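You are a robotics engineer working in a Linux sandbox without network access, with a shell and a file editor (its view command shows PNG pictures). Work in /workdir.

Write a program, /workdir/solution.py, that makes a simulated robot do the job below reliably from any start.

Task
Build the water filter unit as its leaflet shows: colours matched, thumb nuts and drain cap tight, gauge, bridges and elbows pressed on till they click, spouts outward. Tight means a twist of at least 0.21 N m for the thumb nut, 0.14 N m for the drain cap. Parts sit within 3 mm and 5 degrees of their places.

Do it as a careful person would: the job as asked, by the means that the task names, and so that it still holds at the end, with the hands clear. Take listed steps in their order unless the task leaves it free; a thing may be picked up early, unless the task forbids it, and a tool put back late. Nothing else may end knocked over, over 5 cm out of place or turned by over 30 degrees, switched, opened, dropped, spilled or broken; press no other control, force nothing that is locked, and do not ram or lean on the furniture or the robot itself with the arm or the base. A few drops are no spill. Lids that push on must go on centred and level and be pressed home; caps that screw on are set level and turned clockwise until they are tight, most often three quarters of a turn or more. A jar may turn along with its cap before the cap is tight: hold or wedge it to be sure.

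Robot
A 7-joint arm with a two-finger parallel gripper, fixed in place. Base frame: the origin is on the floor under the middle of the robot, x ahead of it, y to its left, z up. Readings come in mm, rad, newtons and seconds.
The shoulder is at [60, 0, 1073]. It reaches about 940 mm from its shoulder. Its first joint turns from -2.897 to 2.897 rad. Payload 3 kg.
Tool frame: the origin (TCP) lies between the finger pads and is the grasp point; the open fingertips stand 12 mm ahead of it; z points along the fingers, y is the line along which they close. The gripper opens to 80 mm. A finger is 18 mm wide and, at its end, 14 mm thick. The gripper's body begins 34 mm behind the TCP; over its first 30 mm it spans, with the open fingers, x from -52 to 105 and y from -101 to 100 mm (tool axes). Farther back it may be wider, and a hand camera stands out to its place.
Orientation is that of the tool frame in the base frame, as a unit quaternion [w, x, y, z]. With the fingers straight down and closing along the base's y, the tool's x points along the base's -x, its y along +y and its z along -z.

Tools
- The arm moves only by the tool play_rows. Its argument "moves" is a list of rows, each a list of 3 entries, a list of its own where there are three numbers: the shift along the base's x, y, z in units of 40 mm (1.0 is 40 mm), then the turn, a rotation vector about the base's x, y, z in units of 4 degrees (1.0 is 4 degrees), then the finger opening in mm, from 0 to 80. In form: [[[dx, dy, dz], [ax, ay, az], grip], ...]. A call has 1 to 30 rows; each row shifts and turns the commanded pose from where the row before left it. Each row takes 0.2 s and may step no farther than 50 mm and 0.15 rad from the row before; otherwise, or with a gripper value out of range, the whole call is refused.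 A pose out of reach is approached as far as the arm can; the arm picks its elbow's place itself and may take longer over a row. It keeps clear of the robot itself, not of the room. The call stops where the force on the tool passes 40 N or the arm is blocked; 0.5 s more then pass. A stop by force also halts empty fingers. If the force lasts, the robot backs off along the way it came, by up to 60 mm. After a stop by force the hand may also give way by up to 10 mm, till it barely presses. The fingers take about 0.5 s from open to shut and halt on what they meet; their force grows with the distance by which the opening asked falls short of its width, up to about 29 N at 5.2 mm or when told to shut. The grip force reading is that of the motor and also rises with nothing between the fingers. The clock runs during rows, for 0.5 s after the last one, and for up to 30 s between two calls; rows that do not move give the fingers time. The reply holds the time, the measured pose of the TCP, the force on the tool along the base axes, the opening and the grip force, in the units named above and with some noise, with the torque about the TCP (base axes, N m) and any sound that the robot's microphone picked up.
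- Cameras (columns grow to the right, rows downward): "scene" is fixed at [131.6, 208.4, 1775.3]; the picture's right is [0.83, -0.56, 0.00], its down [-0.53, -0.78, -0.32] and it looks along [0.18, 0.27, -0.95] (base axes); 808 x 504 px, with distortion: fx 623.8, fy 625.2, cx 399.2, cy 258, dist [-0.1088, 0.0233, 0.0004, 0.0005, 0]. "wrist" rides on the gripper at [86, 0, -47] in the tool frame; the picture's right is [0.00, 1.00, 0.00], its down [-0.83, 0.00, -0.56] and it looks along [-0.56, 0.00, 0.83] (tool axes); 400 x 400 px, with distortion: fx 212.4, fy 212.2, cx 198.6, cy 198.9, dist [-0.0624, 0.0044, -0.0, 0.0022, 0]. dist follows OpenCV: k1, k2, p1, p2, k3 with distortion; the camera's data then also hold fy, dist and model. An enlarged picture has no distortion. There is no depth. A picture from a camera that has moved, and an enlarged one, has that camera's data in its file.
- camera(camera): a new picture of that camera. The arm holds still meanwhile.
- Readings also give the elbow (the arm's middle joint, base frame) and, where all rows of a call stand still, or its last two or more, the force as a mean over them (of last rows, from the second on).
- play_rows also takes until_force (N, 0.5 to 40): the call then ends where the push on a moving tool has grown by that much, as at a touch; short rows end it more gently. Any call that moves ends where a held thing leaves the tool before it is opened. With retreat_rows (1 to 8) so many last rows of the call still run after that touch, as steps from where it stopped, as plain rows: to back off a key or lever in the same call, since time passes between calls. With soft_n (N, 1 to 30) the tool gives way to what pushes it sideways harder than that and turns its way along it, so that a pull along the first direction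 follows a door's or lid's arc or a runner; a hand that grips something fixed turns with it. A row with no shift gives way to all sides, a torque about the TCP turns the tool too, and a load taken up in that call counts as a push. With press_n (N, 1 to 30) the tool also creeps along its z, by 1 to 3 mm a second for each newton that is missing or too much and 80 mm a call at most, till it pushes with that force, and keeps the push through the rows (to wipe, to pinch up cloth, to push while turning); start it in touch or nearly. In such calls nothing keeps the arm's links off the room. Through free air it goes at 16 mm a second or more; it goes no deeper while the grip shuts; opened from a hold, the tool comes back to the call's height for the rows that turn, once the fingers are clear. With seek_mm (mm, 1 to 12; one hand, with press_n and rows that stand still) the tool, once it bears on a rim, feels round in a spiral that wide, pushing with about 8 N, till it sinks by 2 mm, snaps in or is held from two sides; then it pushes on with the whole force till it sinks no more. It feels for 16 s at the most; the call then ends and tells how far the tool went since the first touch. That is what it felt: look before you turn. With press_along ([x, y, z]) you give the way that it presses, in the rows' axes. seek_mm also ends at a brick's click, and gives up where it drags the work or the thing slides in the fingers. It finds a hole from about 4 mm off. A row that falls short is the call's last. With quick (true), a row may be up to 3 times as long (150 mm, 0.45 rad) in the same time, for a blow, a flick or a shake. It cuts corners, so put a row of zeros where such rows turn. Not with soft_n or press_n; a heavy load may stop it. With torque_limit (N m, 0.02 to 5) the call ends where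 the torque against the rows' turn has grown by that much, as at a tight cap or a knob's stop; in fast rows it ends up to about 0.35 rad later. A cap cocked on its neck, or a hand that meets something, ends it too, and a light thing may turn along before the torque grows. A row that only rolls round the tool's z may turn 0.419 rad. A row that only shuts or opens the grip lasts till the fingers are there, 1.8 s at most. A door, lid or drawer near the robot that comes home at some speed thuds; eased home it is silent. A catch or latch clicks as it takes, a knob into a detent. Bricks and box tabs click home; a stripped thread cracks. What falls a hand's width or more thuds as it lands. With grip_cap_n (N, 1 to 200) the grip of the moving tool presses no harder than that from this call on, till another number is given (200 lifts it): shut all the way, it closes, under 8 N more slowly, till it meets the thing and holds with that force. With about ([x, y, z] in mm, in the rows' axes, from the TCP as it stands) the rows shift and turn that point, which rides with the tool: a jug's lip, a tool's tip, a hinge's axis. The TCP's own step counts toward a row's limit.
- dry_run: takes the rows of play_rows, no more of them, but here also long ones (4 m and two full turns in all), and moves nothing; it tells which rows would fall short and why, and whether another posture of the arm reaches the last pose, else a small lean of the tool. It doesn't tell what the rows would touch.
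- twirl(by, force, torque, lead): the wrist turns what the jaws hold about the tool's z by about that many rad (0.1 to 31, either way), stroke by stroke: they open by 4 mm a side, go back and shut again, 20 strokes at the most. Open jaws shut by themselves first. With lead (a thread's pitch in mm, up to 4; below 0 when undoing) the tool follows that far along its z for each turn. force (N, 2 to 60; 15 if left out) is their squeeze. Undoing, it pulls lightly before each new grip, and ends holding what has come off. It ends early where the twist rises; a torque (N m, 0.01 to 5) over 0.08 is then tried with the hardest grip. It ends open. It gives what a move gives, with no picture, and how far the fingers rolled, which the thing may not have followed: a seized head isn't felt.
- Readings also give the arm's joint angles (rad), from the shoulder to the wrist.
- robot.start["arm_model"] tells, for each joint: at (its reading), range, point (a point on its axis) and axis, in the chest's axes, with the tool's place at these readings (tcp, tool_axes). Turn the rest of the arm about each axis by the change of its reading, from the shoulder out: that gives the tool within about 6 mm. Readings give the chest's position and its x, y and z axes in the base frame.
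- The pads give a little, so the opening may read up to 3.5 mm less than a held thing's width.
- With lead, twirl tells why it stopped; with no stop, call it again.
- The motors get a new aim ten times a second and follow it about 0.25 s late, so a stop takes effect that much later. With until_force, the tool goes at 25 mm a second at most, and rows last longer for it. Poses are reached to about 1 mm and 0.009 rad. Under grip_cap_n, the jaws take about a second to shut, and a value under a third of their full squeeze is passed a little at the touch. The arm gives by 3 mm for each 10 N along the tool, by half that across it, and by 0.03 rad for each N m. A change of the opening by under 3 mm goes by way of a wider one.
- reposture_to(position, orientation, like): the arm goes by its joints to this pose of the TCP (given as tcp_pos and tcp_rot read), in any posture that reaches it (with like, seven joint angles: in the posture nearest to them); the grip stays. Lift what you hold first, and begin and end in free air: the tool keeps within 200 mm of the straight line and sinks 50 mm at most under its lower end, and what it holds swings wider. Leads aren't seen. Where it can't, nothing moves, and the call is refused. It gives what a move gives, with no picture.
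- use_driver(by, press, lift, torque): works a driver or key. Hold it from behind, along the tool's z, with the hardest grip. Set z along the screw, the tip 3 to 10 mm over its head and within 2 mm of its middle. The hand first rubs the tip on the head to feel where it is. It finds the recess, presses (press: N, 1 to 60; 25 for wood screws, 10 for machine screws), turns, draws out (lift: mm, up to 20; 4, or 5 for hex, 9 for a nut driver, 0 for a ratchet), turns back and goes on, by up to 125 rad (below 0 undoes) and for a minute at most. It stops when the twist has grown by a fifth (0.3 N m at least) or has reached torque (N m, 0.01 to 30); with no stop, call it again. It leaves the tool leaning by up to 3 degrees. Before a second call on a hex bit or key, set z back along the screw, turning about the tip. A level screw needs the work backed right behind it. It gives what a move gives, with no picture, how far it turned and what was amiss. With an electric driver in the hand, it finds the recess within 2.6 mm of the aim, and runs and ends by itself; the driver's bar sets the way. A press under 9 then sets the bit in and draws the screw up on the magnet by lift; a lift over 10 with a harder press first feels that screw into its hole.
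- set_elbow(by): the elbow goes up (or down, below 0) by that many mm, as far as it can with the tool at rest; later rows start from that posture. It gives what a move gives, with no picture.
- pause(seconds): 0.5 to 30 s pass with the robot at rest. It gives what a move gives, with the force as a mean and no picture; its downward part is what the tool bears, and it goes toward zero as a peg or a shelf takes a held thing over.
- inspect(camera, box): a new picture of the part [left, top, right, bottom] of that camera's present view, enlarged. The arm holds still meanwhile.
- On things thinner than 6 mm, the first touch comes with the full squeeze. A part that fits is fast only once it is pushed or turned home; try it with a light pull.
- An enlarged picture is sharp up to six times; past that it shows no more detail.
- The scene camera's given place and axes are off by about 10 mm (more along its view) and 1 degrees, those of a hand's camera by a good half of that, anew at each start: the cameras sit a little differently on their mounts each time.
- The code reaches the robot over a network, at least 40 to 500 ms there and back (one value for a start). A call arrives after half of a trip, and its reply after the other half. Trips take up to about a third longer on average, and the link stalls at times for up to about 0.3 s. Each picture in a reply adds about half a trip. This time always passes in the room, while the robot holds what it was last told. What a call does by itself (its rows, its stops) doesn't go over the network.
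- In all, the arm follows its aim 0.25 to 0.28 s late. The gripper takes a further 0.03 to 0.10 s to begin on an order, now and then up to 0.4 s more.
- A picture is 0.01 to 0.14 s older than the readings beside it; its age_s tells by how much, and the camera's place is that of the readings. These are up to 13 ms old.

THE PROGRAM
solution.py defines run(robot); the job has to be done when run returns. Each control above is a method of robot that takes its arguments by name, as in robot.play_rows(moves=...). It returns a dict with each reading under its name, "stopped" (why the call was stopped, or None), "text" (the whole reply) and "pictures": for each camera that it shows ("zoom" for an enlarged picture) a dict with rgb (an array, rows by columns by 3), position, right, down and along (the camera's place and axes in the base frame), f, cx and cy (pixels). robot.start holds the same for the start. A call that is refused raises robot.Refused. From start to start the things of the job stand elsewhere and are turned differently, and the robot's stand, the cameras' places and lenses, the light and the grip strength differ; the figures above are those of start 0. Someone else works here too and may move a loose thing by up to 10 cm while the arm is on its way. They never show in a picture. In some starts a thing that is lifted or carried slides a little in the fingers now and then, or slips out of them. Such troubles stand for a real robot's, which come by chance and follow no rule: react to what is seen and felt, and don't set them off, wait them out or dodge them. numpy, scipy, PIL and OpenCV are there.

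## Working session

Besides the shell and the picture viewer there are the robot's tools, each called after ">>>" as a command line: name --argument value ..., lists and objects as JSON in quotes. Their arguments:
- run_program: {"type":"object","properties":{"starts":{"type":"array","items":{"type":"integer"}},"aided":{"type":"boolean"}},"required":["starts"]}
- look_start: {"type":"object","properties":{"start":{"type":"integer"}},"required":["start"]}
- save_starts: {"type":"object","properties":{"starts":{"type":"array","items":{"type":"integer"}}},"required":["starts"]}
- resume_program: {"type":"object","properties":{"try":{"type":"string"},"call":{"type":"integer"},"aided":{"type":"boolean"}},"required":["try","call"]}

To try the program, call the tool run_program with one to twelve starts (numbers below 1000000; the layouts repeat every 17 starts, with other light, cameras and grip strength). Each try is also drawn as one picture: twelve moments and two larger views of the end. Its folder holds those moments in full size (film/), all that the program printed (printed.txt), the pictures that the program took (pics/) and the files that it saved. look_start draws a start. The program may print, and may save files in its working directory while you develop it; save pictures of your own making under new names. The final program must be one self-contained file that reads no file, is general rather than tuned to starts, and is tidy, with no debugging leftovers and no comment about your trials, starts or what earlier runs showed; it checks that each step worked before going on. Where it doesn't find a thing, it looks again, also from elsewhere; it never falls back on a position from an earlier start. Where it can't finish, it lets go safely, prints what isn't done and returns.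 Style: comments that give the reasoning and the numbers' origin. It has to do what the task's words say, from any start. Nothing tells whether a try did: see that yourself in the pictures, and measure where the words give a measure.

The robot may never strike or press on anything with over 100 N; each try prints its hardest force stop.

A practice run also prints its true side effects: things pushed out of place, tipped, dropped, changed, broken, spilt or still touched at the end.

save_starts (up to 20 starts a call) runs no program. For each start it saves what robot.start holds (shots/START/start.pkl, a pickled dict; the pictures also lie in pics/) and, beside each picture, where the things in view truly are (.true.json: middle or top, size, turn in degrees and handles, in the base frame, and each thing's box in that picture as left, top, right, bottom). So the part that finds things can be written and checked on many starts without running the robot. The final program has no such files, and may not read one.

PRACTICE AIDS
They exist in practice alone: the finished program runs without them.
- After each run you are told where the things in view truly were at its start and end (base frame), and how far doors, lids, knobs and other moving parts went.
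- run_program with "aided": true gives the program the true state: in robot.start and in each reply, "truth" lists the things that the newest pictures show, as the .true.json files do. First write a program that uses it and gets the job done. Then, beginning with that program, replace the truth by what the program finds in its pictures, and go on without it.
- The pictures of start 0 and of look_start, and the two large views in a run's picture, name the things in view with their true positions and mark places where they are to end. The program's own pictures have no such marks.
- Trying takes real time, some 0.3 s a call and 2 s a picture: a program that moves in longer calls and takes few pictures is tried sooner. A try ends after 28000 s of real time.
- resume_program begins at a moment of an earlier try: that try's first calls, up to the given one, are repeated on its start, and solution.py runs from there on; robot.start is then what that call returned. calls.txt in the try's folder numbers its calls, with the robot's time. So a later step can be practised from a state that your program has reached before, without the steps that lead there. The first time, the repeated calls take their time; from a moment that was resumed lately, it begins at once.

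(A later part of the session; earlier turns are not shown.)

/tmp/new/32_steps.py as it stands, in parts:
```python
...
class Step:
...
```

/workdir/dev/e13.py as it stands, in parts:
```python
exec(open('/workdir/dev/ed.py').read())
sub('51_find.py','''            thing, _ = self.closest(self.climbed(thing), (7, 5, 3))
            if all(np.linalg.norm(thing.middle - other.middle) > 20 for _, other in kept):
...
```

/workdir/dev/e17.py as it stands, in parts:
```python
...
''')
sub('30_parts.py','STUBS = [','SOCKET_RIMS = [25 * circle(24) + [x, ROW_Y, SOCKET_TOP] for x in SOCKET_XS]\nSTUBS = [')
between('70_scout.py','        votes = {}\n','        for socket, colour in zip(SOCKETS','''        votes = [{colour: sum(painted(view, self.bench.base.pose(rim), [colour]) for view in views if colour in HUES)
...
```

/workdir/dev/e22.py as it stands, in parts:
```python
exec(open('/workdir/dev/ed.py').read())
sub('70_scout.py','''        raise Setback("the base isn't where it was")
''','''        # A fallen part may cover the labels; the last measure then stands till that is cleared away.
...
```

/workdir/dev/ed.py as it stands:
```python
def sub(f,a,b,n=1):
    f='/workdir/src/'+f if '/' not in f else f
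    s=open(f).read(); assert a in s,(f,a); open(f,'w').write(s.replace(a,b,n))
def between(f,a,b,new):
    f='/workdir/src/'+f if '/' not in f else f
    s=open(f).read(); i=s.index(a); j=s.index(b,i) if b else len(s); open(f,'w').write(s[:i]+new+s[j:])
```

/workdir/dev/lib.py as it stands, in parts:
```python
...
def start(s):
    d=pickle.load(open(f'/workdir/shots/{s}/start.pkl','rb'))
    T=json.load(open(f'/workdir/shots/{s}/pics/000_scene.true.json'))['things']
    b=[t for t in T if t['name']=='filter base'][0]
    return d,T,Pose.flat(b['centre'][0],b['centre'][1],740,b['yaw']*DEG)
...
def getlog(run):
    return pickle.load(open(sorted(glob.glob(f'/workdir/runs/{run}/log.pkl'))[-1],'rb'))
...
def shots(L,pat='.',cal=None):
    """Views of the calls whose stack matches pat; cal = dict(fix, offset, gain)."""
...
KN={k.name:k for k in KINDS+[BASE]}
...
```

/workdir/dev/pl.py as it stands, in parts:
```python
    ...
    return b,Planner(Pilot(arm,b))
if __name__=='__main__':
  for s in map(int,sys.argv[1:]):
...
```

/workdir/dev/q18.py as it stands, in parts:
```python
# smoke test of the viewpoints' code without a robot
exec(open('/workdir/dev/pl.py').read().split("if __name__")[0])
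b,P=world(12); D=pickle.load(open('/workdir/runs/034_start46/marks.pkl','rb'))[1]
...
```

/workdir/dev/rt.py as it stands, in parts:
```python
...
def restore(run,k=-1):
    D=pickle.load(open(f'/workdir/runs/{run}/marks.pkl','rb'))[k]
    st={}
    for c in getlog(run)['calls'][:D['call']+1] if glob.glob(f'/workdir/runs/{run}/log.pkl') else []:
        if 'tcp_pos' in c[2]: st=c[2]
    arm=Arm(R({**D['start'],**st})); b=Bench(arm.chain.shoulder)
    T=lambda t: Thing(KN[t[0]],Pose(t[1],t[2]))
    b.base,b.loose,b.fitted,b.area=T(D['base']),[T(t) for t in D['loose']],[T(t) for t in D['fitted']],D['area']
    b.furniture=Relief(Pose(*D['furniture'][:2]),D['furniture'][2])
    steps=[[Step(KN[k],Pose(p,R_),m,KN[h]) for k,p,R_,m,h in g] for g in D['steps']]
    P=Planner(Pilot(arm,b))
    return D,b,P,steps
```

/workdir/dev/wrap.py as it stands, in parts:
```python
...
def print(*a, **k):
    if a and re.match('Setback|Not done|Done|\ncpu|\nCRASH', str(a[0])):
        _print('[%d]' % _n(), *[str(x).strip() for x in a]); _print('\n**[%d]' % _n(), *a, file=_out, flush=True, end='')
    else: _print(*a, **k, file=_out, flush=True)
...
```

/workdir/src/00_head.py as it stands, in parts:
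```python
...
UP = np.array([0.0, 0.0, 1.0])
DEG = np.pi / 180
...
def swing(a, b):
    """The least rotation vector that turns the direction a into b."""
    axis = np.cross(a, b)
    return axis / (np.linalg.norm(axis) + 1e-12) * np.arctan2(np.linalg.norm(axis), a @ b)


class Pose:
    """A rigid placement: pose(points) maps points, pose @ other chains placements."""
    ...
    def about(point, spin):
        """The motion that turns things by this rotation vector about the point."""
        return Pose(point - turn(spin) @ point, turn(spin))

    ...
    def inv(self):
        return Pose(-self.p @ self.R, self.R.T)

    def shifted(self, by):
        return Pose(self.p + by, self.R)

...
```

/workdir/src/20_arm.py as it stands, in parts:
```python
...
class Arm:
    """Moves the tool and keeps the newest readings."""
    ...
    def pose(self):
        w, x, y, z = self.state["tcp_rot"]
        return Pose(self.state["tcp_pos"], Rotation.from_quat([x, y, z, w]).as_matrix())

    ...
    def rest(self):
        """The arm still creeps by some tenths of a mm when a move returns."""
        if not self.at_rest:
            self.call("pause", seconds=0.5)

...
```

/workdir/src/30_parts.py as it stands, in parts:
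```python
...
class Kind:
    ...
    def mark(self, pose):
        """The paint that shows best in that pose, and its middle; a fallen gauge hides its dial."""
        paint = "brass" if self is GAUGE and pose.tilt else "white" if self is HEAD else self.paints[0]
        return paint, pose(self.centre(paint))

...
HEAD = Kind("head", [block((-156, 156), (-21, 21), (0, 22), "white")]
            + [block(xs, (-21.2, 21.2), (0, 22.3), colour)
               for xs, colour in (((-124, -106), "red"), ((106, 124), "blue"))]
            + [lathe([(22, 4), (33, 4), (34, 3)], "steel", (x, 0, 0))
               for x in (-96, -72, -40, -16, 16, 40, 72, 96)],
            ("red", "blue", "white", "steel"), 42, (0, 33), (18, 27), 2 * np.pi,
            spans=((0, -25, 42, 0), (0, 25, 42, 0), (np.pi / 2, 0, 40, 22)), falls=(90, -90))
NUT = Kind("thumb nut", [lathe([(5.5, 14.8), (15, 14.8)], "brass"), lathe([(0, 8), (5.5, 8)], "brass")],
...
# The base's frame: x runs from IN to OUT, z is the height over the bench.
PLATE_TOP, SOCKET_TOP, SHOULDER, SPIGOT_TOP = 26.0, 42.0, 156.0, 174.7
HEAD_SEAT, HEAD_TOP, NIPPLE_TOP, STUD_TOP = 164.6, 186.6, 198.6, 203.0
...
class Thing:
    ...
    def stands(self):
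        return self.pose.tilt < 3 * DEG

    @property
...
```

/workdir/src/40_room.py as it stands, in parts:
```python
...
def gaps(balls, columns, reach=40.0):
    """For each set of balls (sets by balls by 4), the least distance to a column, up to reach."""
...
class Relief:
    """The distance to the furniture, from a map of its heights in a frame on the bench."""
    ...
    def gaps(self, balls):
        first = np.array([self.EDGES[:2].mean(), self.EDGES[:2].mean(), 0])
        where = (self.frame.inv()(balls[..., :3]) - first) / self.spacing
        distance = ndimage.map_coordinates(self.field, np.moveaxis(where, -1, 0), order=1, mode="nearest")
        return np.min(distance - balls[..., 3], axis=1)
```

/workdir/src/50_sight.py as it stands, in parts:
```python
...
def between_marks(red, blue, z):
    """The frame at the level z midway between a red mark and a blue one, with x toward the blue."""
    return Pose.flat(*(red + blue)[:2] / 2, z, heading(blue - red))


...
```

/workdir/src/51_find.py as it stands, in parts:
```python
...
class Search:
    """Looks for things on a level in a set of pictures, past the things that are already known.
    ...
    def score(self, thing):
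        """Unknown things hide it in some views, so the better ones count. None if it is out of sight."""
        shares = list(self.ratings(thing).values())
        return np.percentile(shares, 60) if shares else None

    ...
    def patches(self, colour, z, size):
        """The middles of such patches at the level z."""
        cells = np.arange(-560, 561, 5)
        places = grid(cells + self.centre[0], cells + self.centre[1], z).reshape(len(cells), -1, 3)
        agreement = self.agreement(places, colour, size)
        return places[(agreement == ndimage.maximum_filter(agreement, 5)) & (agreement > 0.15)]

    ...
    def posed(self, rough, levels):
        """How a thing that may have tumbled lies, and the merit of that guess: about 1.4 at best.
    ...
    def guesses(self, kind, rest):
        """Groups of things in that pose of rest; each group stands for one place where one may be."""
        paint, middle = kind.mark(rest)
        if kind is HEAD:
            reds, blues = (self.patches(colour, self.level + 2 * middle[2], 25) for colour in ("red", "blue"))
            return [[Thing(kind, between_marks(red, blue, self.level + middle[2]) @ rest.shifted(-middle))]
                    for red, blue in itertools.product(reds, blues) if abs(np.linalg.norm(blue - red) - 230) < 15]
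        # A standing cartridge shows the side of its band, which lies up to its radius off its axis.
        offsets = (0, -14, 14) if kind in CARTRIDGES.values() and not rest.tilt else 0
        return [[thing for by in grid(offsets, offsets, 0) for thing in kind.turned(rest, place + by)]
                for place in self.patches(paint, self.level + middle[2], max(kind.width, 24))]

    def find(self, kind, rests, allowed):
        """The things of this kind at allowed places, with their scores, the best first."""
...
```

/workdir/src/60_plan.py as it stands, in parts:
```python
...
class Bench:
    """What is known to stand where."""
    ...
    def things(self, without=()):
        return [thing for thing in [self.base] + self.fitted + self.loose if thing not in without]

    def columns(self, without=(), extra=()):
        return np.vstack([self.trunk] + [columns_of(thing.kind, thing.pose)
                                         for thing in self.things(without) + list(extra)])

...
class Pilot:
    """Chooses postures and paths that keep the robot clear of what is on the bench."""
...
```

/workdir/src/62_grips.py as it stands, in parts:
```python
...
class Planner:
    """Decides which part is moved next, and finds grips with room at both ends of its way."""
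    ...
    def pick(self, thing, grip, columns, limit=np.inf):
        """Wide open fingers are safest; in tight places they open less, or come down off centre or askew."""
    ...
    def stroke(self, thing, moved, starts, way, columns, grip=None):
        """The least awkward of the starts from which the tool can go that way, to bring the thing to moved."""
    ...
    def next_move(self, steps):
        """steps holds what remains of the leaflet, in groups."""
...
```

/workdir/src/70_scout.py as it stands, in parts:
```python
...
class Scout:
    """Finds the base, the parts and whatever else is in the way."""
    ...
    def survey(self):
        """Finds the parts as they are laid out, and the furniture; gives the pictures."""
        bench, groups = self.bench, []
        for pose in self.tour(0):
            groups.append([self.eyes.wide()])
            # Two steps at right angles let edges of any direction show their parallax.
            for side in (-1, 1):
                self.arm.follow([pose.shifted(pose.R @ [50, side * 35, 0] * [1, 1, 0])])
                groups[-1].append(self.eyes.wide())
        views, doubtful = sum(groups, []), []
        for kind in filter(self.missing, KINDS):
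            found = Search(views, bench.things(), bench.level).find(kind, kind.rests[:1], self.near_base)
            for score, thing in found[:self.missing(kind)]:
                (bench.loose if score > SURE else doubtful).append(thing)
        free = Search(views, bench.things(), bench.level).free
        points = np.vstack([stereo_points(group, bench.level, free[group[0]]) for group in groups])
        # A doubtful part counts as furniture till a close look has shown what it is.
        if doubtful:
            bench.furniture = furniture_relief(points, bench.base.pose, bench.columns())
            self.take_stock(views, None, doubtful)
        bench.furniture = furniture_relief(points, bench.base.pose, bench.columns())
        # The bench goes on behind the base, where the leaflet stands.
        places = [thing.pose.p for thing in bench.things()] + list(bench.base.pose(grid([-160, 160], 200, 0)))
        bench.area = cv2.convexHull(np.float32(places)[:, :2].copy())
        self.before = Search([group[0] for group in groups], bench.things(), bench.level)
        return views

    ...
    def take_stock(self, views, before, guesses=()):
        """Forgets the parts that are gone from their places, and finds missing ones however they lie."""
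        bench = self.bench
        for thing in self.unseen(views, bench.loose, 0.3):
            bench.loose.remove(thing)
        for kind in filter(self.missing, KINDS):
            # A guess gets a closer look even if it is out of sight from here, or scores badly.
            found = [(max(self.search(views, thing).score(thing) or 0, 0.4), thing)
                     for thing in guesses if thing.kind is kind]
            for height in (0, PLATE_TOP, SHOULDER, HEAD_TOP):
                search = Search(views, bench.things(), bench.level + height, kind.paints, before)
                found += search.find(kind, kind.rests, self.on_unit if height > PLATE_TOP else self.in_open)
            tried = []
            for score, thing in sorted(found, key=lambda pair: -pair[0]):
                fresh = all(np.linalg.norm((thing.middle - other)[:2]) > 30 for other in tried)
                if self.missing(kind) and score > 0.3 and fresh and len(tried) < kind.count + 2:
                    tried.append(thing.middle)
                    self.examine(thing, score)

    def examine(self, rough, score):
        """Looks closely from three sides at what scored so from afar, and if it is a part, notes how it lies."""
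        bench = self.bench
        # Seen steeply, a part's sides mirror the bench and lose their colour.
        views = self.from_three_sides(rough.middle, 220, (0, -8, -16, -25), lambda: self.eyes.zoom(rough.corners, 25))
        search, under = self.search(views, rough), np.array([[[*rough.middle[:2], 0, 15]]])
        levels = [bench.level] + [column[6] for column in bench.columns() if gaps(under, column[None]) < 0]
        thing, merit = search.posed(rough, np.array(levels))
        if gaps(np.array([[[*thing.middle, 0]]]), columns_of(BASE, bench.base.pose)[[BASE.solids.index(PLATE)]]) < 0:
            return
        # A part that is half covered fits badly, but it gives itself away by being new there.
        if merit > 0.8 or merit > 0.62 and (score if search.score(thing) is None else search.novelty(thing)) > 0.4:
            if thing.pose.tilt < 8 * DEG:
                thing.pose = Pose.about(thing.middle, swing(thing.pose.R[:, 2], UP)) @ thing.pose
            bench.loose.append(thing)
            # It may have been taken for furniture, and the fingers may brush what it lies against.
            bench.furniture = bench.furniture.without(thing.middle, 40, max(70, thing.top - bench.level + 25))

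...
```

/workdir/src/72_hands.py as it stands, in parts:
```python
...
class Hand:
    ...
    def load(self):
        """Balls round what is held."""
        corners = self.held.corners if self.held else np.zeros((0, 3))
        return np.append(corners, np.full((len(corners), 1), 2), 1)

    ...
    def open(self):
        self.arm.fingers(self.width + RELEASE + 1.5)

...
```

View /workdir/dev/t.png

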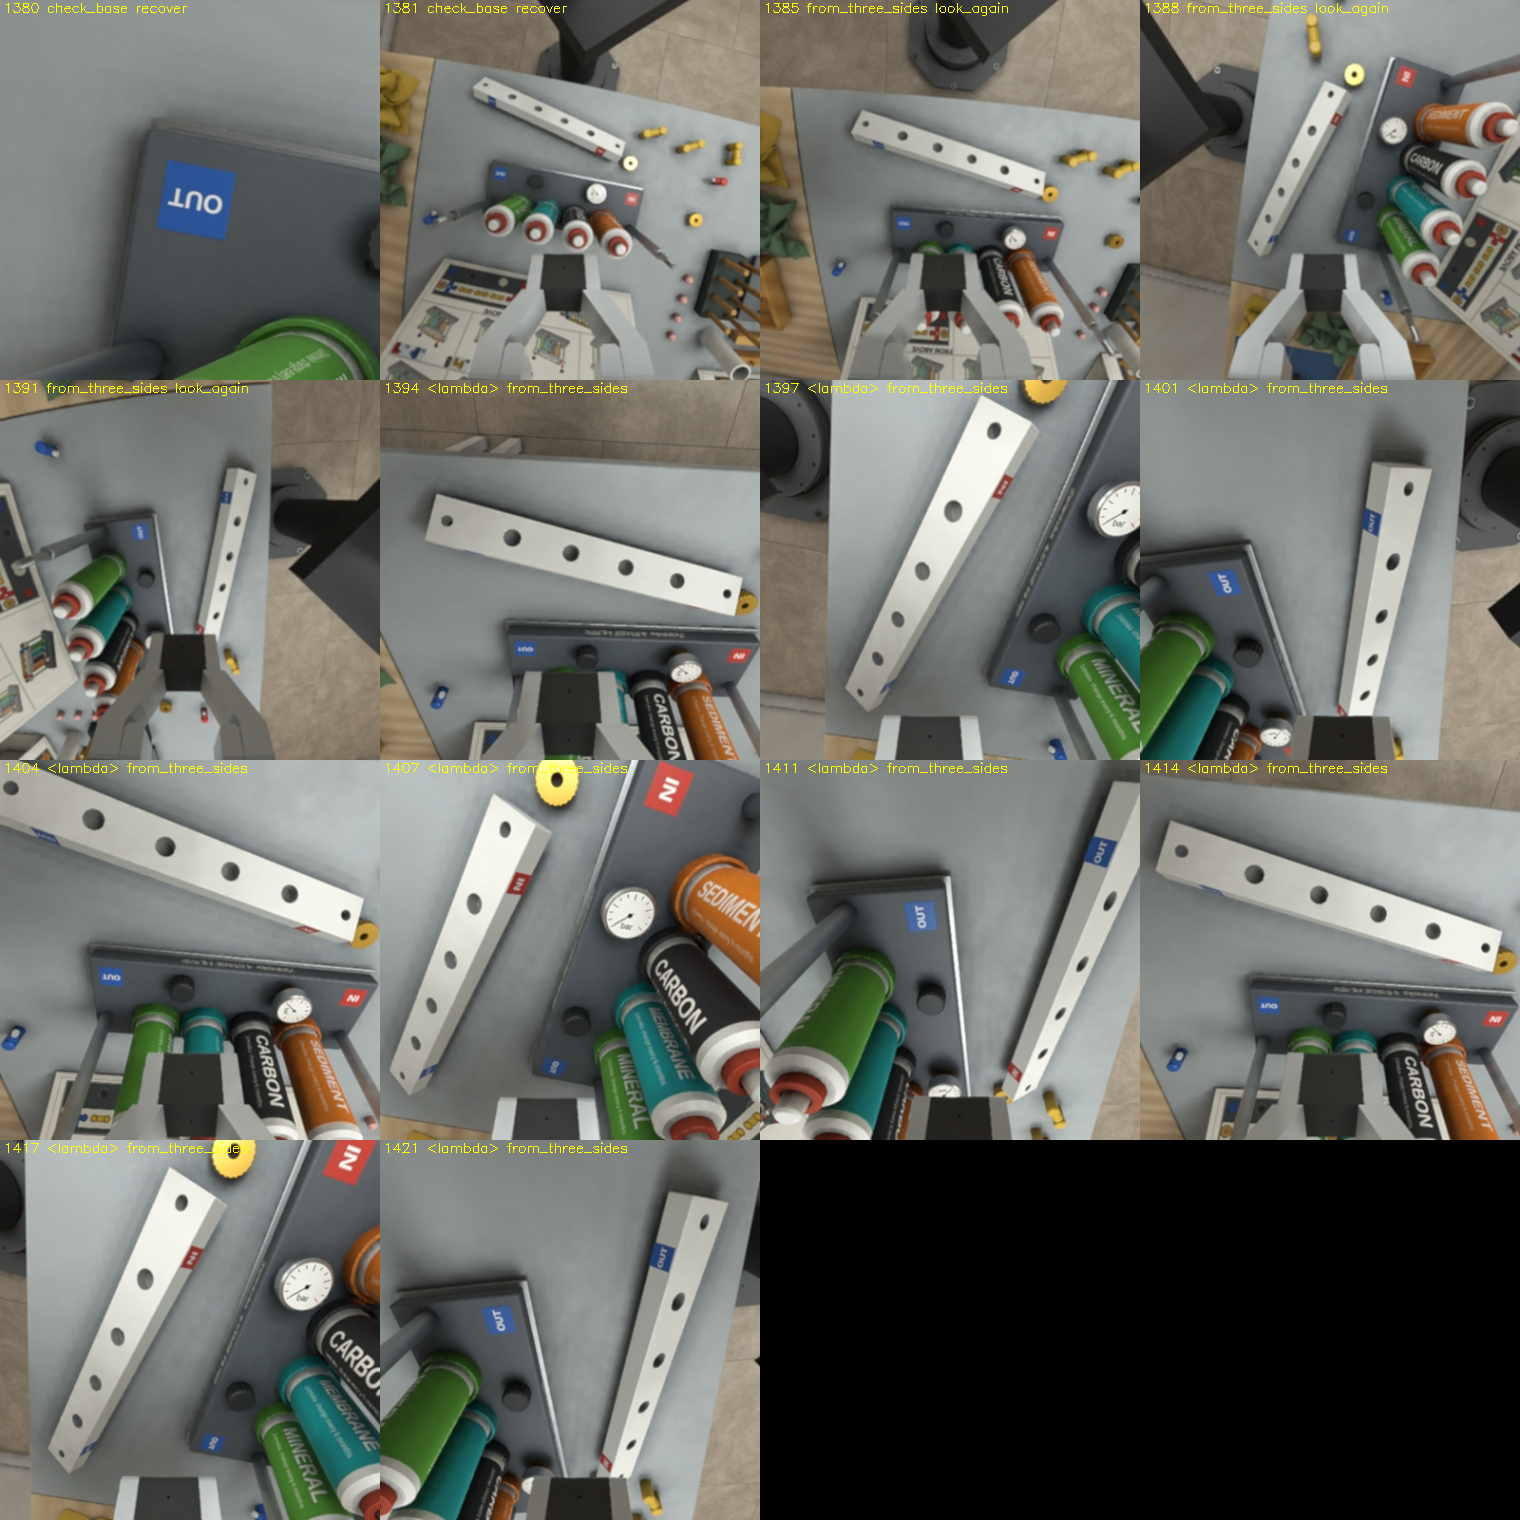

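```bash
cd /workdir && cat src/10_vision.py; cat dev/fd.py
```

```text
# ---------------------------------------------------------------- pictures

class View:
    """A picture and the camera that took it; fix corrects the camera's given place."""

    def __init__(self, picture, fix=None):
        self.rgb = np.ascontiguousarray(picture["rgb"])
        axes = np.array([picture[k] for k in ("right", "down", "along")], float).T
        u, _, vt = np.linalg.svd(axes)
        self.given = Pose(picture["position"], u @ vt)
        self.pose = self.given if fix is None else self.given.nudged(fix)
        self.f = np.array([picture["f"], picture.get("fy", picture["f"])], float)
        # The camera's data count from the first pixel's corner, arrays from its middle.
        self.c = np.array([picture["cx"], picture["cy"]]) - 0.5
        self.dist = np.array(picture.get("dist", np.zeros(5)), float)
        self.size = np.array(self.rgb.shape[1::-1])
        self.smooth = cv2.GaussianBlur(self.rgb.astype(np.float32), (0, 0), 0.8)
        self.gain = np.ones(3, np.float32)
        self.hiders, self.tool, self.maps = [], None, {}

    def balance(self, gain=None):
        """Sets the colour balance, if none is given from the pale grey of bench and paper."""
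        pixels = self.smooth[::4, ::4].reshape(-1, 3)
        value = pixels.max(1)
        pale = pixels[(np.ptp(pixels, axis=1) < 0.25 * value) & (value > 0.75 * np.median(value))]
        pale = np.median(pale if len(pale) > 50 else pixels, axis=0) + 1
        self.gain = pale.mean() / pale if gain is None else gain
        self.grey, self.maps = pale.mean(), {}

    def paint(self, colour):
        """How much each pixel looks like this paint."""
        if colour not in self.maps:
            # The light is uneven, so black and white are told from what lies within 10 degrees.
            small = cv2.medianBlur(self.rgb.max(2)[::4, ::4], 2 * int(min(self.f[0] / 24, 50)) + 1)
            around = cv2.resize(small, self.rgb.shape[1::-1]).astype(np.float32) + 1
            # A large black thing would pass for its own surroundings.
            around = np.maximum(around, 0.7 * self.grey * (colour == "black"))
            self.maps[colour] = likeness(self.smooth * self.gain, colour, around)
        return self.maps[colour]

    def distort(self, xy):
        k1, k2, p1, p2, k3 = self.dist
        x, y = xy[..., 0], xy[..., 1]
        # The lens polynomial holds only inside the picture, so it is frozen beyond.
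        r2 = np.minimum(x * x + y * y, 2.5)
        k = 1 + r2 * (k1 + r2 * (k2 + r2 * k3))
        return np.stack([x * k + 2 * p1 * x * y + p2 * (r2 + 2 * x * x),
                         y * k + p1 * (r2 + 2 * y * y) + 2 * p2 * x * y], -1)

    def project(self, points, pose=None):
        pose = pose or self.pose
        q = (np.asarray(points, float) - pose.p) @ pose.R
        xy = q[..., :2] / np.maximum(q[..., 2:], 1.0)
        return (self.distort(xy) if self.dist.any() else xy) * self.f + self.c

    def rays(self, uv):
        want = (np.asarray(uv, float) - self.c) / self.f
        xy = want.copy()
        for _ in range(8 if self.dist.any() else 0):
            xy += want - self.distort(xy)
        return np.concatenate([xy, np.ones_like(xy[..., :1])], -1) @ self.pose.R.T

    def on_level(self, uv, z):
        """Where the rays of these pixels meet the level z."""
        d = self.rays(uv)
        return self.pose.p + d * (z - self.pose.p[2]) / np.minimum(d[..., 2:], -1e-3)

    def inside(self, uv, margin=0):
        return np.all((uv >= margin) & (uv <= self.size - 1 - margin), axis=-1)

    def px_per_mm(self, point):
        return self.f[0] / max((point - self.pose.p) @ self.pose.R[:, 2], 20.0)

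    def near(self, points, solids, margin):
        """Those of the solids that show within about margin mm of the points."""
        uv, margin = self.project(points), margin * self.px_per_mm(points.mean(0))
        low, high = uv.min(0) - margin, uv.max(0) + margin
        return [solid for solid in solids for uv in [self.project(solid.points)]
                if np.all((uv.max(0) > low) & (uv.min(0) < high))]

    def cover(self, solids):
        """The mask of the pixels that these solids fill."""
        mask = np.zeros(self.rgb.shape[:2], np.uint8)
        for solid in solids:
            self.fill(mask, solid, 1)
        return mask

    def fill(self, mask, solid, value):
        corners = cv2.convexHull(self.project(solid.points).clip(-3e3, 3e3).astype(np.float32))
        cv2.fillConvexPoly(mask, np.round(corners * 16).astype(np.int32), value, shift=4)

    def sample(self, uv):
        """White-balanced colours at the pixels uv (rows by columns by 2)."""
        uv = np.asarray(uv, np.float32)
        return self.gain * cv2.remap(self.smooth, uv[..., 0], uv[..., 1], cv2.INTER_LINEAR,
                                     borderMode=cv2.BORDER_REPLICATE)


def ramp(x, zero, one):
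    return np.clip((x - zero) / (one - zero), 0, 1)


# Middle and half width of each paint's hue (degrees), and the least saturation.
HUES = {"red": (4, 14, 0.33), "orange": (26, 13, 0.45), "brass": (40, 14, 0.45),
        "yellow": (46, 13, 0.45), "green": (100, 30, 0.35), "teal": (180, 22, 0.4),
        "blue": (220, 20, 0.45)}
PAINTS = {"black", "white", *HUES}


def likeness(rgb, colour, around=128.0):
    """From 0 to 1, how much pixels look like a paint, given the brightness around them."""
    hsv = cv2.cvtColor(np.asarray(rgb, np.float32) / 255, cv2.COLOR_RGB2HSV)
    hue, sat, value = hsv[..., 0], hsv[..., 1], hsv[..., 2] * 255
    if colour == "black":
        return ramp(value / around, 0.66, 0.48) * ramp(sat, 0.5, 0.35)
    if colour == "white":
        return ramp(value / around, 1.06, 1.2) * ramp(sat, 0.25, 0.15)
    middle, half, least = HUES[colour]
    like = (ramp(np.abs(wrap(hue - middle, 360)), half + 4, half - 2)
            * ramp(sat, least - 0.12, least + 0.08) * ramp(value, 12, 28))
    # Where brass mirrors the lamp, it outshines the camera's range and loses its colour.
    glare = colour == "brass" and ramp(value, 205, 240) * ramp(sat, 0.06, 0.14) * (np.abs(hue - 60) < 25)
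    return np.maximum(like, glare)


# ---------------------------------------------------------------- shapes

class Solid:
    """A convex piece of a thing, given by its corners. Nothing is expected of edges at colour None."""

    def __init__(self, points, colour):
        self.points = np.asarray(points, float)
        self.colour, self.only_hides = colour, colour is None
        self.faces = np.unique(ConvexHull(self.points).equations.round(6), axis=0)

    def placed(self, pose, hide=False):
        other = object.__new__(Solid)
        other.points, other.colour, other.only_hides = pose(self.points), self.colour, hide or self.only_hides
        normals = self.faces[:, :3] @ pose.R.T
        other.faces = np.column_stack([normals, self.faces[:, 3] - normals @ pose.p])
        return other

    def depth(self, eye, rays):
        """How far each ray runs till it enters this solid; inf where it misses."""
        slope = rays @ self.faces[:, :3].T
        with np.errstate(divide="ignore", invalid="ignore"):
            t = -(self.faces[:, :3] @ eye + self.faces[:, 3]) / slope
        enter = np.where(slope < 0, t, 0).max(axis=1)
        leave = np.where(slope > 0, t, np.inf).min(axis=1)
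        return np.where(enter < leave, enter, np.inf)


def circle(n):
    """n points on the level unit circle."""
    return turn(np.outer(np.arange(n) * 2 * np.pi / n, UP))[..., 0]


def lathe(profile, colour, at=(0, 0, 0), along_x=False):
    """A turned solid from (height, radius) pairs, upright or lying along x."""
    points = np.vstack([radius * circle(40) + height * UP for height, radius in profile])
    return Solid((points[:, [2, 0, 1]] if along_x else points) + at, colour)


def block(xs, ys, zs, colour):
    return Solid(list(itertools.product(xs, ys, zs)), colour)


def placed(solids, pose, hide=False):
    return [s.placed(pose, hide) for s in solids]


def front_solid(view, solids, uv):
    """The index of the solid seen at each pixel; len(solids) where there is none."""
    rays = view.rays(uv)
    depths = [s.depth(view.pose.p, rays) for s in solids] + [np.full(len(uv), 1e9)]
    return np.argmin(depths, axis=0)


def outline(view, solids, paints, spacing=5.0):
    """Visible points on the borders of the painted areas.

    Gives the points in space, the normals in the picture (out of the paint) and the paints.
    """
    points, normals, owner = [], [], []
    for i, solid in enumerate(solids):
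        if solid.only_hides:
            continue
        uv = view.project(solid.points)
        ring = cv2.convexHull(uv.astype(np.float32), returnPoints=False).ravel()
        ring = np.append(ring, ring[0])
        sides = np.diff(uv[ring], axis=0)
        lengths = np.linalg.norm(sides, axis=1) + 1e-9
        run = np.append(0, np.cumsum(lengths))
        at = np.linspace(0, run[-1], int(np.clip(run[-1] / spacing, 24, 220)), endpoint=False)
        at += at[1] / 2
        k = np.searchsorted(run, at) - 1
        share = ((at - run[k]) / lengths[k])[:, None]
        points.append(solid.points[ring[k]] * (1 - share) + solid.points[ring[k + 1]] * share)
        normal = sides[k][:, ::-1] * [1, -1] / lengths[k][:, None]
        normals.append(normal * np.sign(np.sum(normal * (uv[ring[k]] - uv.mean(0)), 1))[:, None])
        owner.append(np.full(len(k), i))
    points, normals, owner = np.vstack(points), np.vstack(normals), np.concatenate(owner)
    uv = view.project(points)
    colours = np.array([s.colour or "hidden" for s in solids] + ["beyond"])
    inner, outer = (front_solid(view, solids, uv + px * normals) for px in (-0.7, 1.5))
    within, without = colours[inner], colours[outer]
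    # Where two paints meet, the one named first tells the edge.
    ranks = np.array([len(paints) if s.only_hides else (*paints, s.colour).index(s.colour) for s in solids]
                     + [len(paints)])
    painted = ranks[inner] <= ranks[outer]
    keep = ((inner == owner) & (within != without) & (without != "hidden")
            & (np.minimum(ranks[inner], ranks[outer]) < len(paints)) & view.inside(uv, 4))
    normals = np.where(painted[:, None], normals, -normals)
    return points[keep], normals[keep], np.where(painted, within, without)[keep]


def find_edges(view, uv, normals, paints, reach):
    """Searches along each normal for the paint's end: the offsets (px) and which were found."""
    side = 3
    steps = np.arange(-reach - side, reach + side + 1)
    where = uv[:, None] + normals[:, None] * steps[:, None]
    rgb = view.sample(where)
    k = np.arange(side, len(steps) - side)
    total = np.cumsum(np.pad(rgb, ((0, 0), (1, 0), (0, 0))), axis=1) / side
    inner, outer = total[:, k] - total[:, k - side], total[:, k + side + 1] - total[:, k + 1]
    # Grey parts have no colour to go by, only a step in it.
    step = np.linalg.norm(inner - outer, axis=2) / (np.linalg.norm(inner + outer, axis=2) + 30)
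    drop = step / (step + 0.06)
    for paint in set(paints) & PAINTS:
        a, b = inner[paints == paint], outer[paints == paint]
        if paint in HUES:
            drop[paints == paint] = likeness(a, paint) - likeness(b, paint)
        else:
            drop[paints == paint] *= ((a.max(2) > b.max(2)) == (paint == "white")) * (np.ptp(a, axis=2) < 50)
    drop *= view.inside(where[:, k], 2)
    best = np.argmax(drop * (1 - 0.4 * np.abs(steps[k]) / (reach + 1)), axis=1)
    rows = np.arange(len(uv))
    # The steepest change of colour nearby is the edge itself, whatever the thresholds.
    slope = np.linalg.norm(ndimage.gaussian_filter1d(rgb, 0.8, axis=1, order=1), axis=2)
    near = k[best][:, None] + np.arange(-2, 3)
    peak = near[rows, np.argmax(slope[rows[:, None], near], axis=1)]
    a, b, c = slope[rows, peak - 1], slope[rows, peak], slope[rows, peak + 1]
    fine = np.clip(0.5 * (c - a) / np.maximum(2 * b - a - c, 1e-6), -0.7, 0.7)
    return steps[peak] + fine, drop[rows, best] > 0.4


def fit(views, solids, paints, pose_of, start, prior, reaches=(5, 2.5, 1.2, 0.8), hiders=(),
        camera_of=None):
    """Moves a thing until its outline lies on the pictures' edges.

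    pose_of(x) places the thing, prior holds the spread of each number in x about start,
    and reaches are the search widths in mm. With camera_of(view, x) the cameras move too.
    Gives x and the share of the outline that lies on an edge; that tends to a half where
    little of the outline is in sight.
    """
    start, prior = np.array(start, float), np.array(prior, float)
    x, share, loose = start.copy(), 0.0, np.flatnonzero(prior)
    corners = np.vstack([s.points for s in placed(solids, pose_of(x))])
    screens = [view.near(corners, list(hiders) + view.hiders, 20) for view in views]
    for reach in reaches:
        pose, marks, total = pose_of(x), [], 0
        scene = placed(solids, pose)
        for view, screen in zip(views, screens):
            if camera_of:
                view.pose = camera_of(view, x)
            points, normals, colours = outline(view, scene + screen, paints)
            if len(points) < 6:
                continue
            scale = view.px_per_mm(points.mean(0))
            uv = view.project(points)
            offsets, found = find_edges(view, uv, normals, colours, int(max(reach * scale, 3)))
            total += len(points)
            marks.append((view, pose.inv()(points[found]), normals[found],
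                          (uv + normals * offsets[:, None])[found], max(1.0, 0.25 * scale)))
        if sum(len(m[1]) for m in marks) < 10:
            return x, 10 / (total + 20)

        def misses(x):
            """Distances from outline to edge, in units of a pixel or 0.25 mm, the larger."""
            pose = pose_of(x)
            return np.concatenate([
                np.sum((view.project(pose(points), camera_of and camera_of(view, x)) - edge)
                       * normals, axis=1) / grain for view, points, normals, edge, grain in marks])

        for width in (4 * reach + 1, 2 * reach + 1, reach + 0.5):
            miss = misses(x)
            slopes = np.column_stack([(misses(x + d) - miss) / d.sum()
                                      for d in np.diag(np.minimum(prior, 1) * 1e-3)[loose]])
            # Cauchy weights drop stray edges; neighbouring points are far from independent.
            weight = 0.3 / (1 + (miss / width) ** 2) ** 2
            stiffness = np.diag(1 / np.square(prior[loose]))
            x[loose] -= np.linalg.solve(slopes.T * weight @ slopes + stiffness,
                                        slopes.T @ (weight * miss) + stiffness @ (x - start)[loose])
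        share = (np.sum(np.abs(misses(x)) < 2) + 10) / (total + 20)
    if camera_of:
        for view in views:
            view.pose = camera_of(view, x)
    return x, share


exec(open('/workdir/dev/lib.py').read())
import time
for s in map(int,sys.argv[1:]):
    run=runof(s); L=getlog(run); cal=L['survey']; B=Pose(*cal['base'])
    V=shots(L,'survey',cal); t=time.time()
    T={}
    for c in L['calls']:
        for x in c[2].get('truth') or []: T[(x['name'],tuple(np.round(np.array(x['centre'])/5)))]=x
    T=list(T.values())
    known=[Thing(BASE,B)]; out=[]
    for kind in KINDS:
        F=Search(V,known,B.p[2]).find(kind,kind.rests[:1],lambda p:np.linalg.norm(p-B.p)<560)
        o=[]
        for n,(sc,th) in enumerate(F[:kind.count+1]):
            c=th.middle
            x=min(T,key=lambda x:np.linalg.norm(np.array(x['centre'][:2])-c[:2])); e=np.linalg.norm(np.array(x['centre'][:2])-c[:2])
            ok=e<9 and x['name'].split()[-1] in (kind.name.split()[-1],'pipe')
            dy=wrap(th.pose.yaw-x['yaw']*DEG-np.pi*(kind.name=='red elbow'),kind.period)/DEG if kind.period else 0
            if n<kind.count and (not ok or sc<.68 or e>3.5 or abs(dy)>5) or n==kind.count and sc>.55:
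                o.append(('|' if n==kind.count else '')+'%.2f'%sc+('(%.1f,%d°)'%(e,dy) if ok else '[%d,%d]'%tuple(B.inv()(th.pose.p)[:2])))
        if o or len(F)<kind.count: out.append(kind.name+' '+' '.join(o)+' FEW'*(len(F)<kind.count))
        known+=[th for sc,th in F[:kind.count] if sc>SURE]
    print(s,'%.0fs'%(time.time()-t),*out,sep='; ',flush=True)
```

```bash
cd /workdir && cat > dev/e23.py <<'EOF'
exec(open('/workdir/dev/ed.py').read())
sub('30_parts.py','(-21.2, 21.2), (0, 22.3), colour','(-21.2, 21.2), (0.2, 22.3), colour')
sub('30_parts.py','(np.pi / 2, 0, 40, 22)), falls=(90, -90))','(np.pi / 2, 0, 40, 22)), falls=(90, -90, 146, -146))')
between('51_find.py','''        paint, middle = kind.mark(rest)
        if kind is HEAD:''','        # A standing cartridge shows','''        if kind is HEAD:
            # Its bands, 230 mm apart, run over its top and its sides; the highest of these faces shows best.
            band = max(rest([(0, 0, 22), (0, -21, 11), (0, 21, 11)]), key=lambda point: point[2])
            reds, blues = (self.patches(colour, self.level + band[2], 18) for colour in ("red", "blue"))
            return [[Thing(kind, between_marks(red, blue, red[2]) @ rest.shifted(-band))]
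                    for red, blue in itertools.product(reds, blues) if abs(np.linalg.norm(blue - red) - 230) < 15]
        paint, middle = kind.mark(rest)
''')
sub('70_scout.py','(0, PLATE_TOP, SHOULDER, HEAD_TOP)','(0, PLATE_TOP, 2 * PLATE_TOP, SHOULDER, HEAD_TOP)')
EOF
python3 dev/e23.py; cat > dev/q22.py <<'EOF'
exec(open('/workdir/dev/pl.py').read().split("if __name__")[0])
run,a,z,pat=sys.argv[1],int(sys.argv[2]),int(sys.argv[3]),sys.argv[4]; L=getlog(run); D=[D for D in pickle.load(open(f'/workdir/runs/{run}/marks.pkl','rb')) if D['call']<a][-1]
T=lambda t:Thing(KN[t[0]],Pose(t[1],t[2]))
class R: start=D['start']
arm=Arm(R); b=Bench(arm.chain.shoulder); b.base,b.loose,b.fitted,b.area=T(D['base']),[T(t) for t in D['loose']],[T(t) for t in D['fitted']],D['area']
b.furniture=Relief(Pose(*D['furniture'][:2]),D['furniture'][2]); P=Planner(Pilot(arm,b)); sc=Scout(None,P.pilot)
steps=[[Step(KN[k],Pose(p,R),m,KN[h]) for k,p,R,m,h in g] for g in D['steps']]
b.loose=[t for t in b.loose if t.kind is not HEAD]; Bi=b.base.pose.inv()
L['calls']=[c if a<=i<=z else (c[0],c[1],{**c[2],'pictures':None},c[3]) for i,c in enumerate(L['calls'])]
V=shots(L,pat,L['survey']); Z=shots(L,'zoom.*examine',L['survey']); print(len(V),len(Z),[(Bi(t['centre']),t['tilt'],t['yaw']) for t in V[0].truth if 'head' in t['name']],b.base.pose.yaw/DEG)
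F=[]; t0=time.time()
for h in (0,PLATE_TOP,52,SHOULDER,HEAD_TOP):
    f=Search(V,b.things(),b.level+h,HEAD.paints).find(HEAD,HEAD.rests,sc.on_unit if h>PLATE_TOP else sc.in_open); F+=f; print(h,[(round(s,2),Bi(t.middle),round(t.pose.tilt/DEG)) for s,t in f])
best=None
for s,rough in sorted(F,key=lambda p:-p[0])[:3]:
  for W in [Z[i:i+3] for i in range(0,len(Z),3)] or [V[::2]]:
    under=np.array([[[*rough.middle[:2],0,15]]]); levels=[b.level]+[c[6] for c in b.columns() if gaps(under,c[None])<0]
    S=Search(W,b.things(),rough.bottom,HEAD.paints); t,m=S.posed(rough,np.array(levels)); print(round(s,2),np.array(levels)-b.level,Bi(t.middle),round(t.pose.tilt/DEG),round(t.pose.yaw/DEG),'merit %.2f score %.2f'%(m,S.score(t) or 0))
    if m>.8 and not best: best=t
t=best; print('%.0fs'%(time.time()-t0))
if t.pose.tilt<8*DEG: t.pose=Pose.about(t.middle,swing(t.pose.R[:,2],UP))@t.pose
b.loose.append(t)
m=P.next_move(steps); print(m.thing and m.thing.kind.name,m.cost,m.step and 'fit',m.stroke and (Bi(m.stroke.start.tool.p),Bi.R@m.stroke.way),m.grip and (m.grip.width,m.grip.pose.p,m.pick.tool.tilt/DEG,m.pick.cost,m.place.cost))
EOF
export OMP_NUM_THREADS=1; python3 dev/q22.py 035_start45 1090 1108 'wide check_base'; python3 dev/q22.py 035_start41 1383 1421 'wide.*look_again';  python3 dev/q22.py 035_start40 900 923 'wide.*look_again'
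```

```text
6 0 [(array([  1.04, -19.65,  67.75]), 7, -45.0)] -44.32516182843039
0 []
26.0 [(np.float64(0.44), array([238.82, 342.9 ,  42.25]), 146), (np.float64(0.23), array([ 71.75, 100.32,  47.2 ]), 90), (np.float64(0.18), array([ 93.48, 105.74,  43.  ]), 0), (np.float64(0.17), array([ -3.15, -16.69,  47.2 ]), 90)]
52 [(np.float64(0.54), array([  1.55, -19.98,  69.  ]), 0)]
156.0 []
186.6 []
0.54 [ 0. 26.] [  2.28 -20.29  66.62] 9 -45 merit 1.03 score 0.56
0.44 [0.] [247.92 351.1   17.  ] 180 -156 merit 0.73 score 0.45
0.23 [0.] [ 89.78 102.3   21.2 ] 90 -107 merit 0.27 score 0.17
16s
None inf None None None
3 9 [(array([  57.9 , -155.33,   16.24]), 144, -59.0)] -45.06983806026939
0 [(np.float64(0.73), array([  57.71, -155.39,   16.25]), 146)]
26.0 [(np.float64(0.23), array([  53.41, -158.75,   43.  ]), 0)]
52 [(np.float64(0.08), array([49.54, 61.48, 73.2 ]), 90)]
156.0 []
186.6 [(np.float64(0.37), array([203.05,  24.92, 203.6 ]), 0), (np.float64(0.13), array([145.89,  21.41, 202.85]), 146)]
0.73 [0.] [  57.63 -155.36   15.92] 147 -59 merit 1.28 score 0.74
0.73 [0.] [  57.91 -155.19   15.92] 147 -59 merit 1.16 score 0.55
0.73 [0.] [  57.68 -155.27   15.92] 147 -59 merit 1.21 score 0.74
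0.37 [0.] [177.2   29.15  15.92] 147 -129 merit 0.28 score 0.08
0.37 [0.] [176.86  43.4   15.92] 147 -131 merit 0.26 score 0.12
0.37 [0.] [184.95  60.87  15.92] 147 -134 merit 0.19 score 0.09
0.23 [0.] [  57.63 -155.36   15.92] 147 -59 merit 1.28 score 0.74
0.23 [0.] [  57.91 -155.19   15.92] 147 -59 merit 1.16 score 0.55
0.23 [0.] [  57.68 -155.27   15.92] 147 -59 merit 1.21 score 0.74
27s
head 0.16766254829749644 None (array([  66.4 , -119.41,   46.18]), array([ -9.48, -38.86,  11.  ])) None
3 3 [(array([   0.62, -114.51,   17.4 ]), 0, -45.0)] -45.2050342174414
0 [(np.float64(0.77), array([   1.93, -114.37,   17.  ]), 0)]
26.0 [(np.float64(0.41), array([   1.01, -117.36,   43.  ]), 0)]
52 []
156.0 [(np.float64(0.08), array([ 31.19, -12.42, 173.  ]), 0), (np.float64(0.06), array([ 22.38, -53.93, 172.25]), 146)]
186.6 []
0.77 [0.] [   1.07 -114.64   17.  ] 0 -45 merit 1.21 score 0.68
0.41 [0.] [   1.07 -114.64   17.  ] 0 -45 merit 1.21 score 0.68
0.08 [  0.   26.   42.  146.2  50.4 156. ] [ 73.9  -71.58 184.4 ] 90 -59 merit 0.37 score 0.12
15s
head 0.5988246128792464 fit None (42, array([ 0.,  0., 27.]), np.float64(180.0), np.float64(0.44882461287924635), np.float64(0.0))
```

```bash
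cd /workdir && cat > dev/e24.py <<'EOF'
exec(open('/workdir/dev/ed.py').read())
sub('30_parts.py','''        return self.pose.tilt < 3 * DEG
''','''        """The long head may have one end propped up; the hand can follow such a slope."""
        return self.pose.tilt < (15 if self.kind is HEAD else 3) * DEG
''')
sub('70_scout.py','''            if thing.pose.tilt < 8 * DEG:
''','''            if thing.pose.tilt < 8 * DEG and thing.kind is not HEAD:
''')
sub('70_scout.py','2 * PLATE_TOP, SHOULDER','GAUGE_TOP, SHOULDER')
sub('30_parts.py','PLATE_TOP, SOCKET_TOP, SHOULDER, SPIGOT_TOP = 26.0, 42.0, 156.0, 174.7','PLATE_TOP, SOCKET_TOP, GAUGE_TOP, SHOULDER, SPIGOT_TOP = 26.0, 42.0, 54.0, 156.0, 174.7')
EOF
python3 dev/e24.py; sed -i 's/^if t.pose.tilt<8.*$//; s/PLATE_TOP,52/PLATE_TOP,54/' dev/q22.py; export OMP_NUM_THREADS=1; time python3 dev/q22.py 035_start45 1090 1108 'wide check_base'; nproc; free -m; cat src/32_steps.py
```

```text
6 0 [(array([  1.04, -19.65,  67.75]), 7, -45.0)] -44.32516182843039
0 []
26.0 [(np.float64(0.44), array([238.82, 342.9 ,  42.25]), 146), (np.float64(0.23), array([ 71.75, 100.32,  47.2 ]), 90), (np.float64(0.18), array([ 93.48, 105.74,  43.  ]), 0), (np.float64(0.17), array([ -3.15, -16.69,  47.2 ]), 90)]
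54 [(np.float64(0.55), array([  1.67, -20.14,  71.  ]), 0)]
156.0 []
186.6 []
0.55 [ 0. 26.] [  2.28 -20.29  66.62] 9 -45 merit 1.07 score 0.56
0.44 [0.] [247.92 351.1   17.  ] 180 -156 merit 0.73 score 0.45
0.23 [0.] [ 89.78 102.3   21.2 ] 90 -107 merit 0.27 score 0.17
17s
head 3.606770551721593 None (array([  2.23, -23.93, 111.66]), array([-81.99,   0.98,   0.  ])) None
1
               total        used        free      shared  buff/cache   available
Mem:            3984         348        3322          13         545        3636
Swap:              0           0           0
@dataclass(eq=False)
class Step:
    kind: Kind
    seat: Pose    # where the part's foot ends, in the base's frame
    mouth: float  # the height at which its foot meets the socket, spigot or stud
    host: Kind    # what carries that socket, spigot or stud

    @property
    def clicks(self):
        return self.kind in (GAUGE, BRIDGE, *ELBOWS.values())


def leaflet(colours):
    """The leaflet's steps 2 to 8; within each, the order is free."""
    def row(kind, x, seat, mouth, host, yaw=0.0):
        return Step(kind, Pose.flat(x, ROW_Y, seat, yaw), mouth, host)

    sockets = [(x, CARTRIDGES[colour]) for x, colour in zip(SOCKET_XS, colours)]
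    return [[Step(CAP, Pose((58, -33, PLATE_TOP)), 36, BASE), Step(GAUGE, Pose((-58, -33, PLATE_TOP)), 38, BASE)],
            [row(kind, x, PLATE_TOP, SOCKET_TOP, BASE) for x, kind in sockets],
            [row(RING, x, SHOULDER, SPIGOT_TOP, kind) for x, kind in sockets],
            [row(HEAD, 0, HEAD_SEAT, STUD_TOP, BASE)],
            [row(NUT, x, HEAD_TOP, STUD_TOP, HEAD) for x in POST_XS],
            [row(BRIDGE, x, HEAD_TOP, NIPPLE_TOP, HEAD) for x in (-56, 0, 56)],
            [row(ELBOWS["red"], -96, HEAD_TOP, NIPPLE_TOP, HEAD, np.pi),
             row(ELBOWS["blue"], 96, HEAD_TOP, NIPPLE_TOP, HEAD)]]
real	0m20.058s
user	0m19.652s
sys	0m0.200s
```

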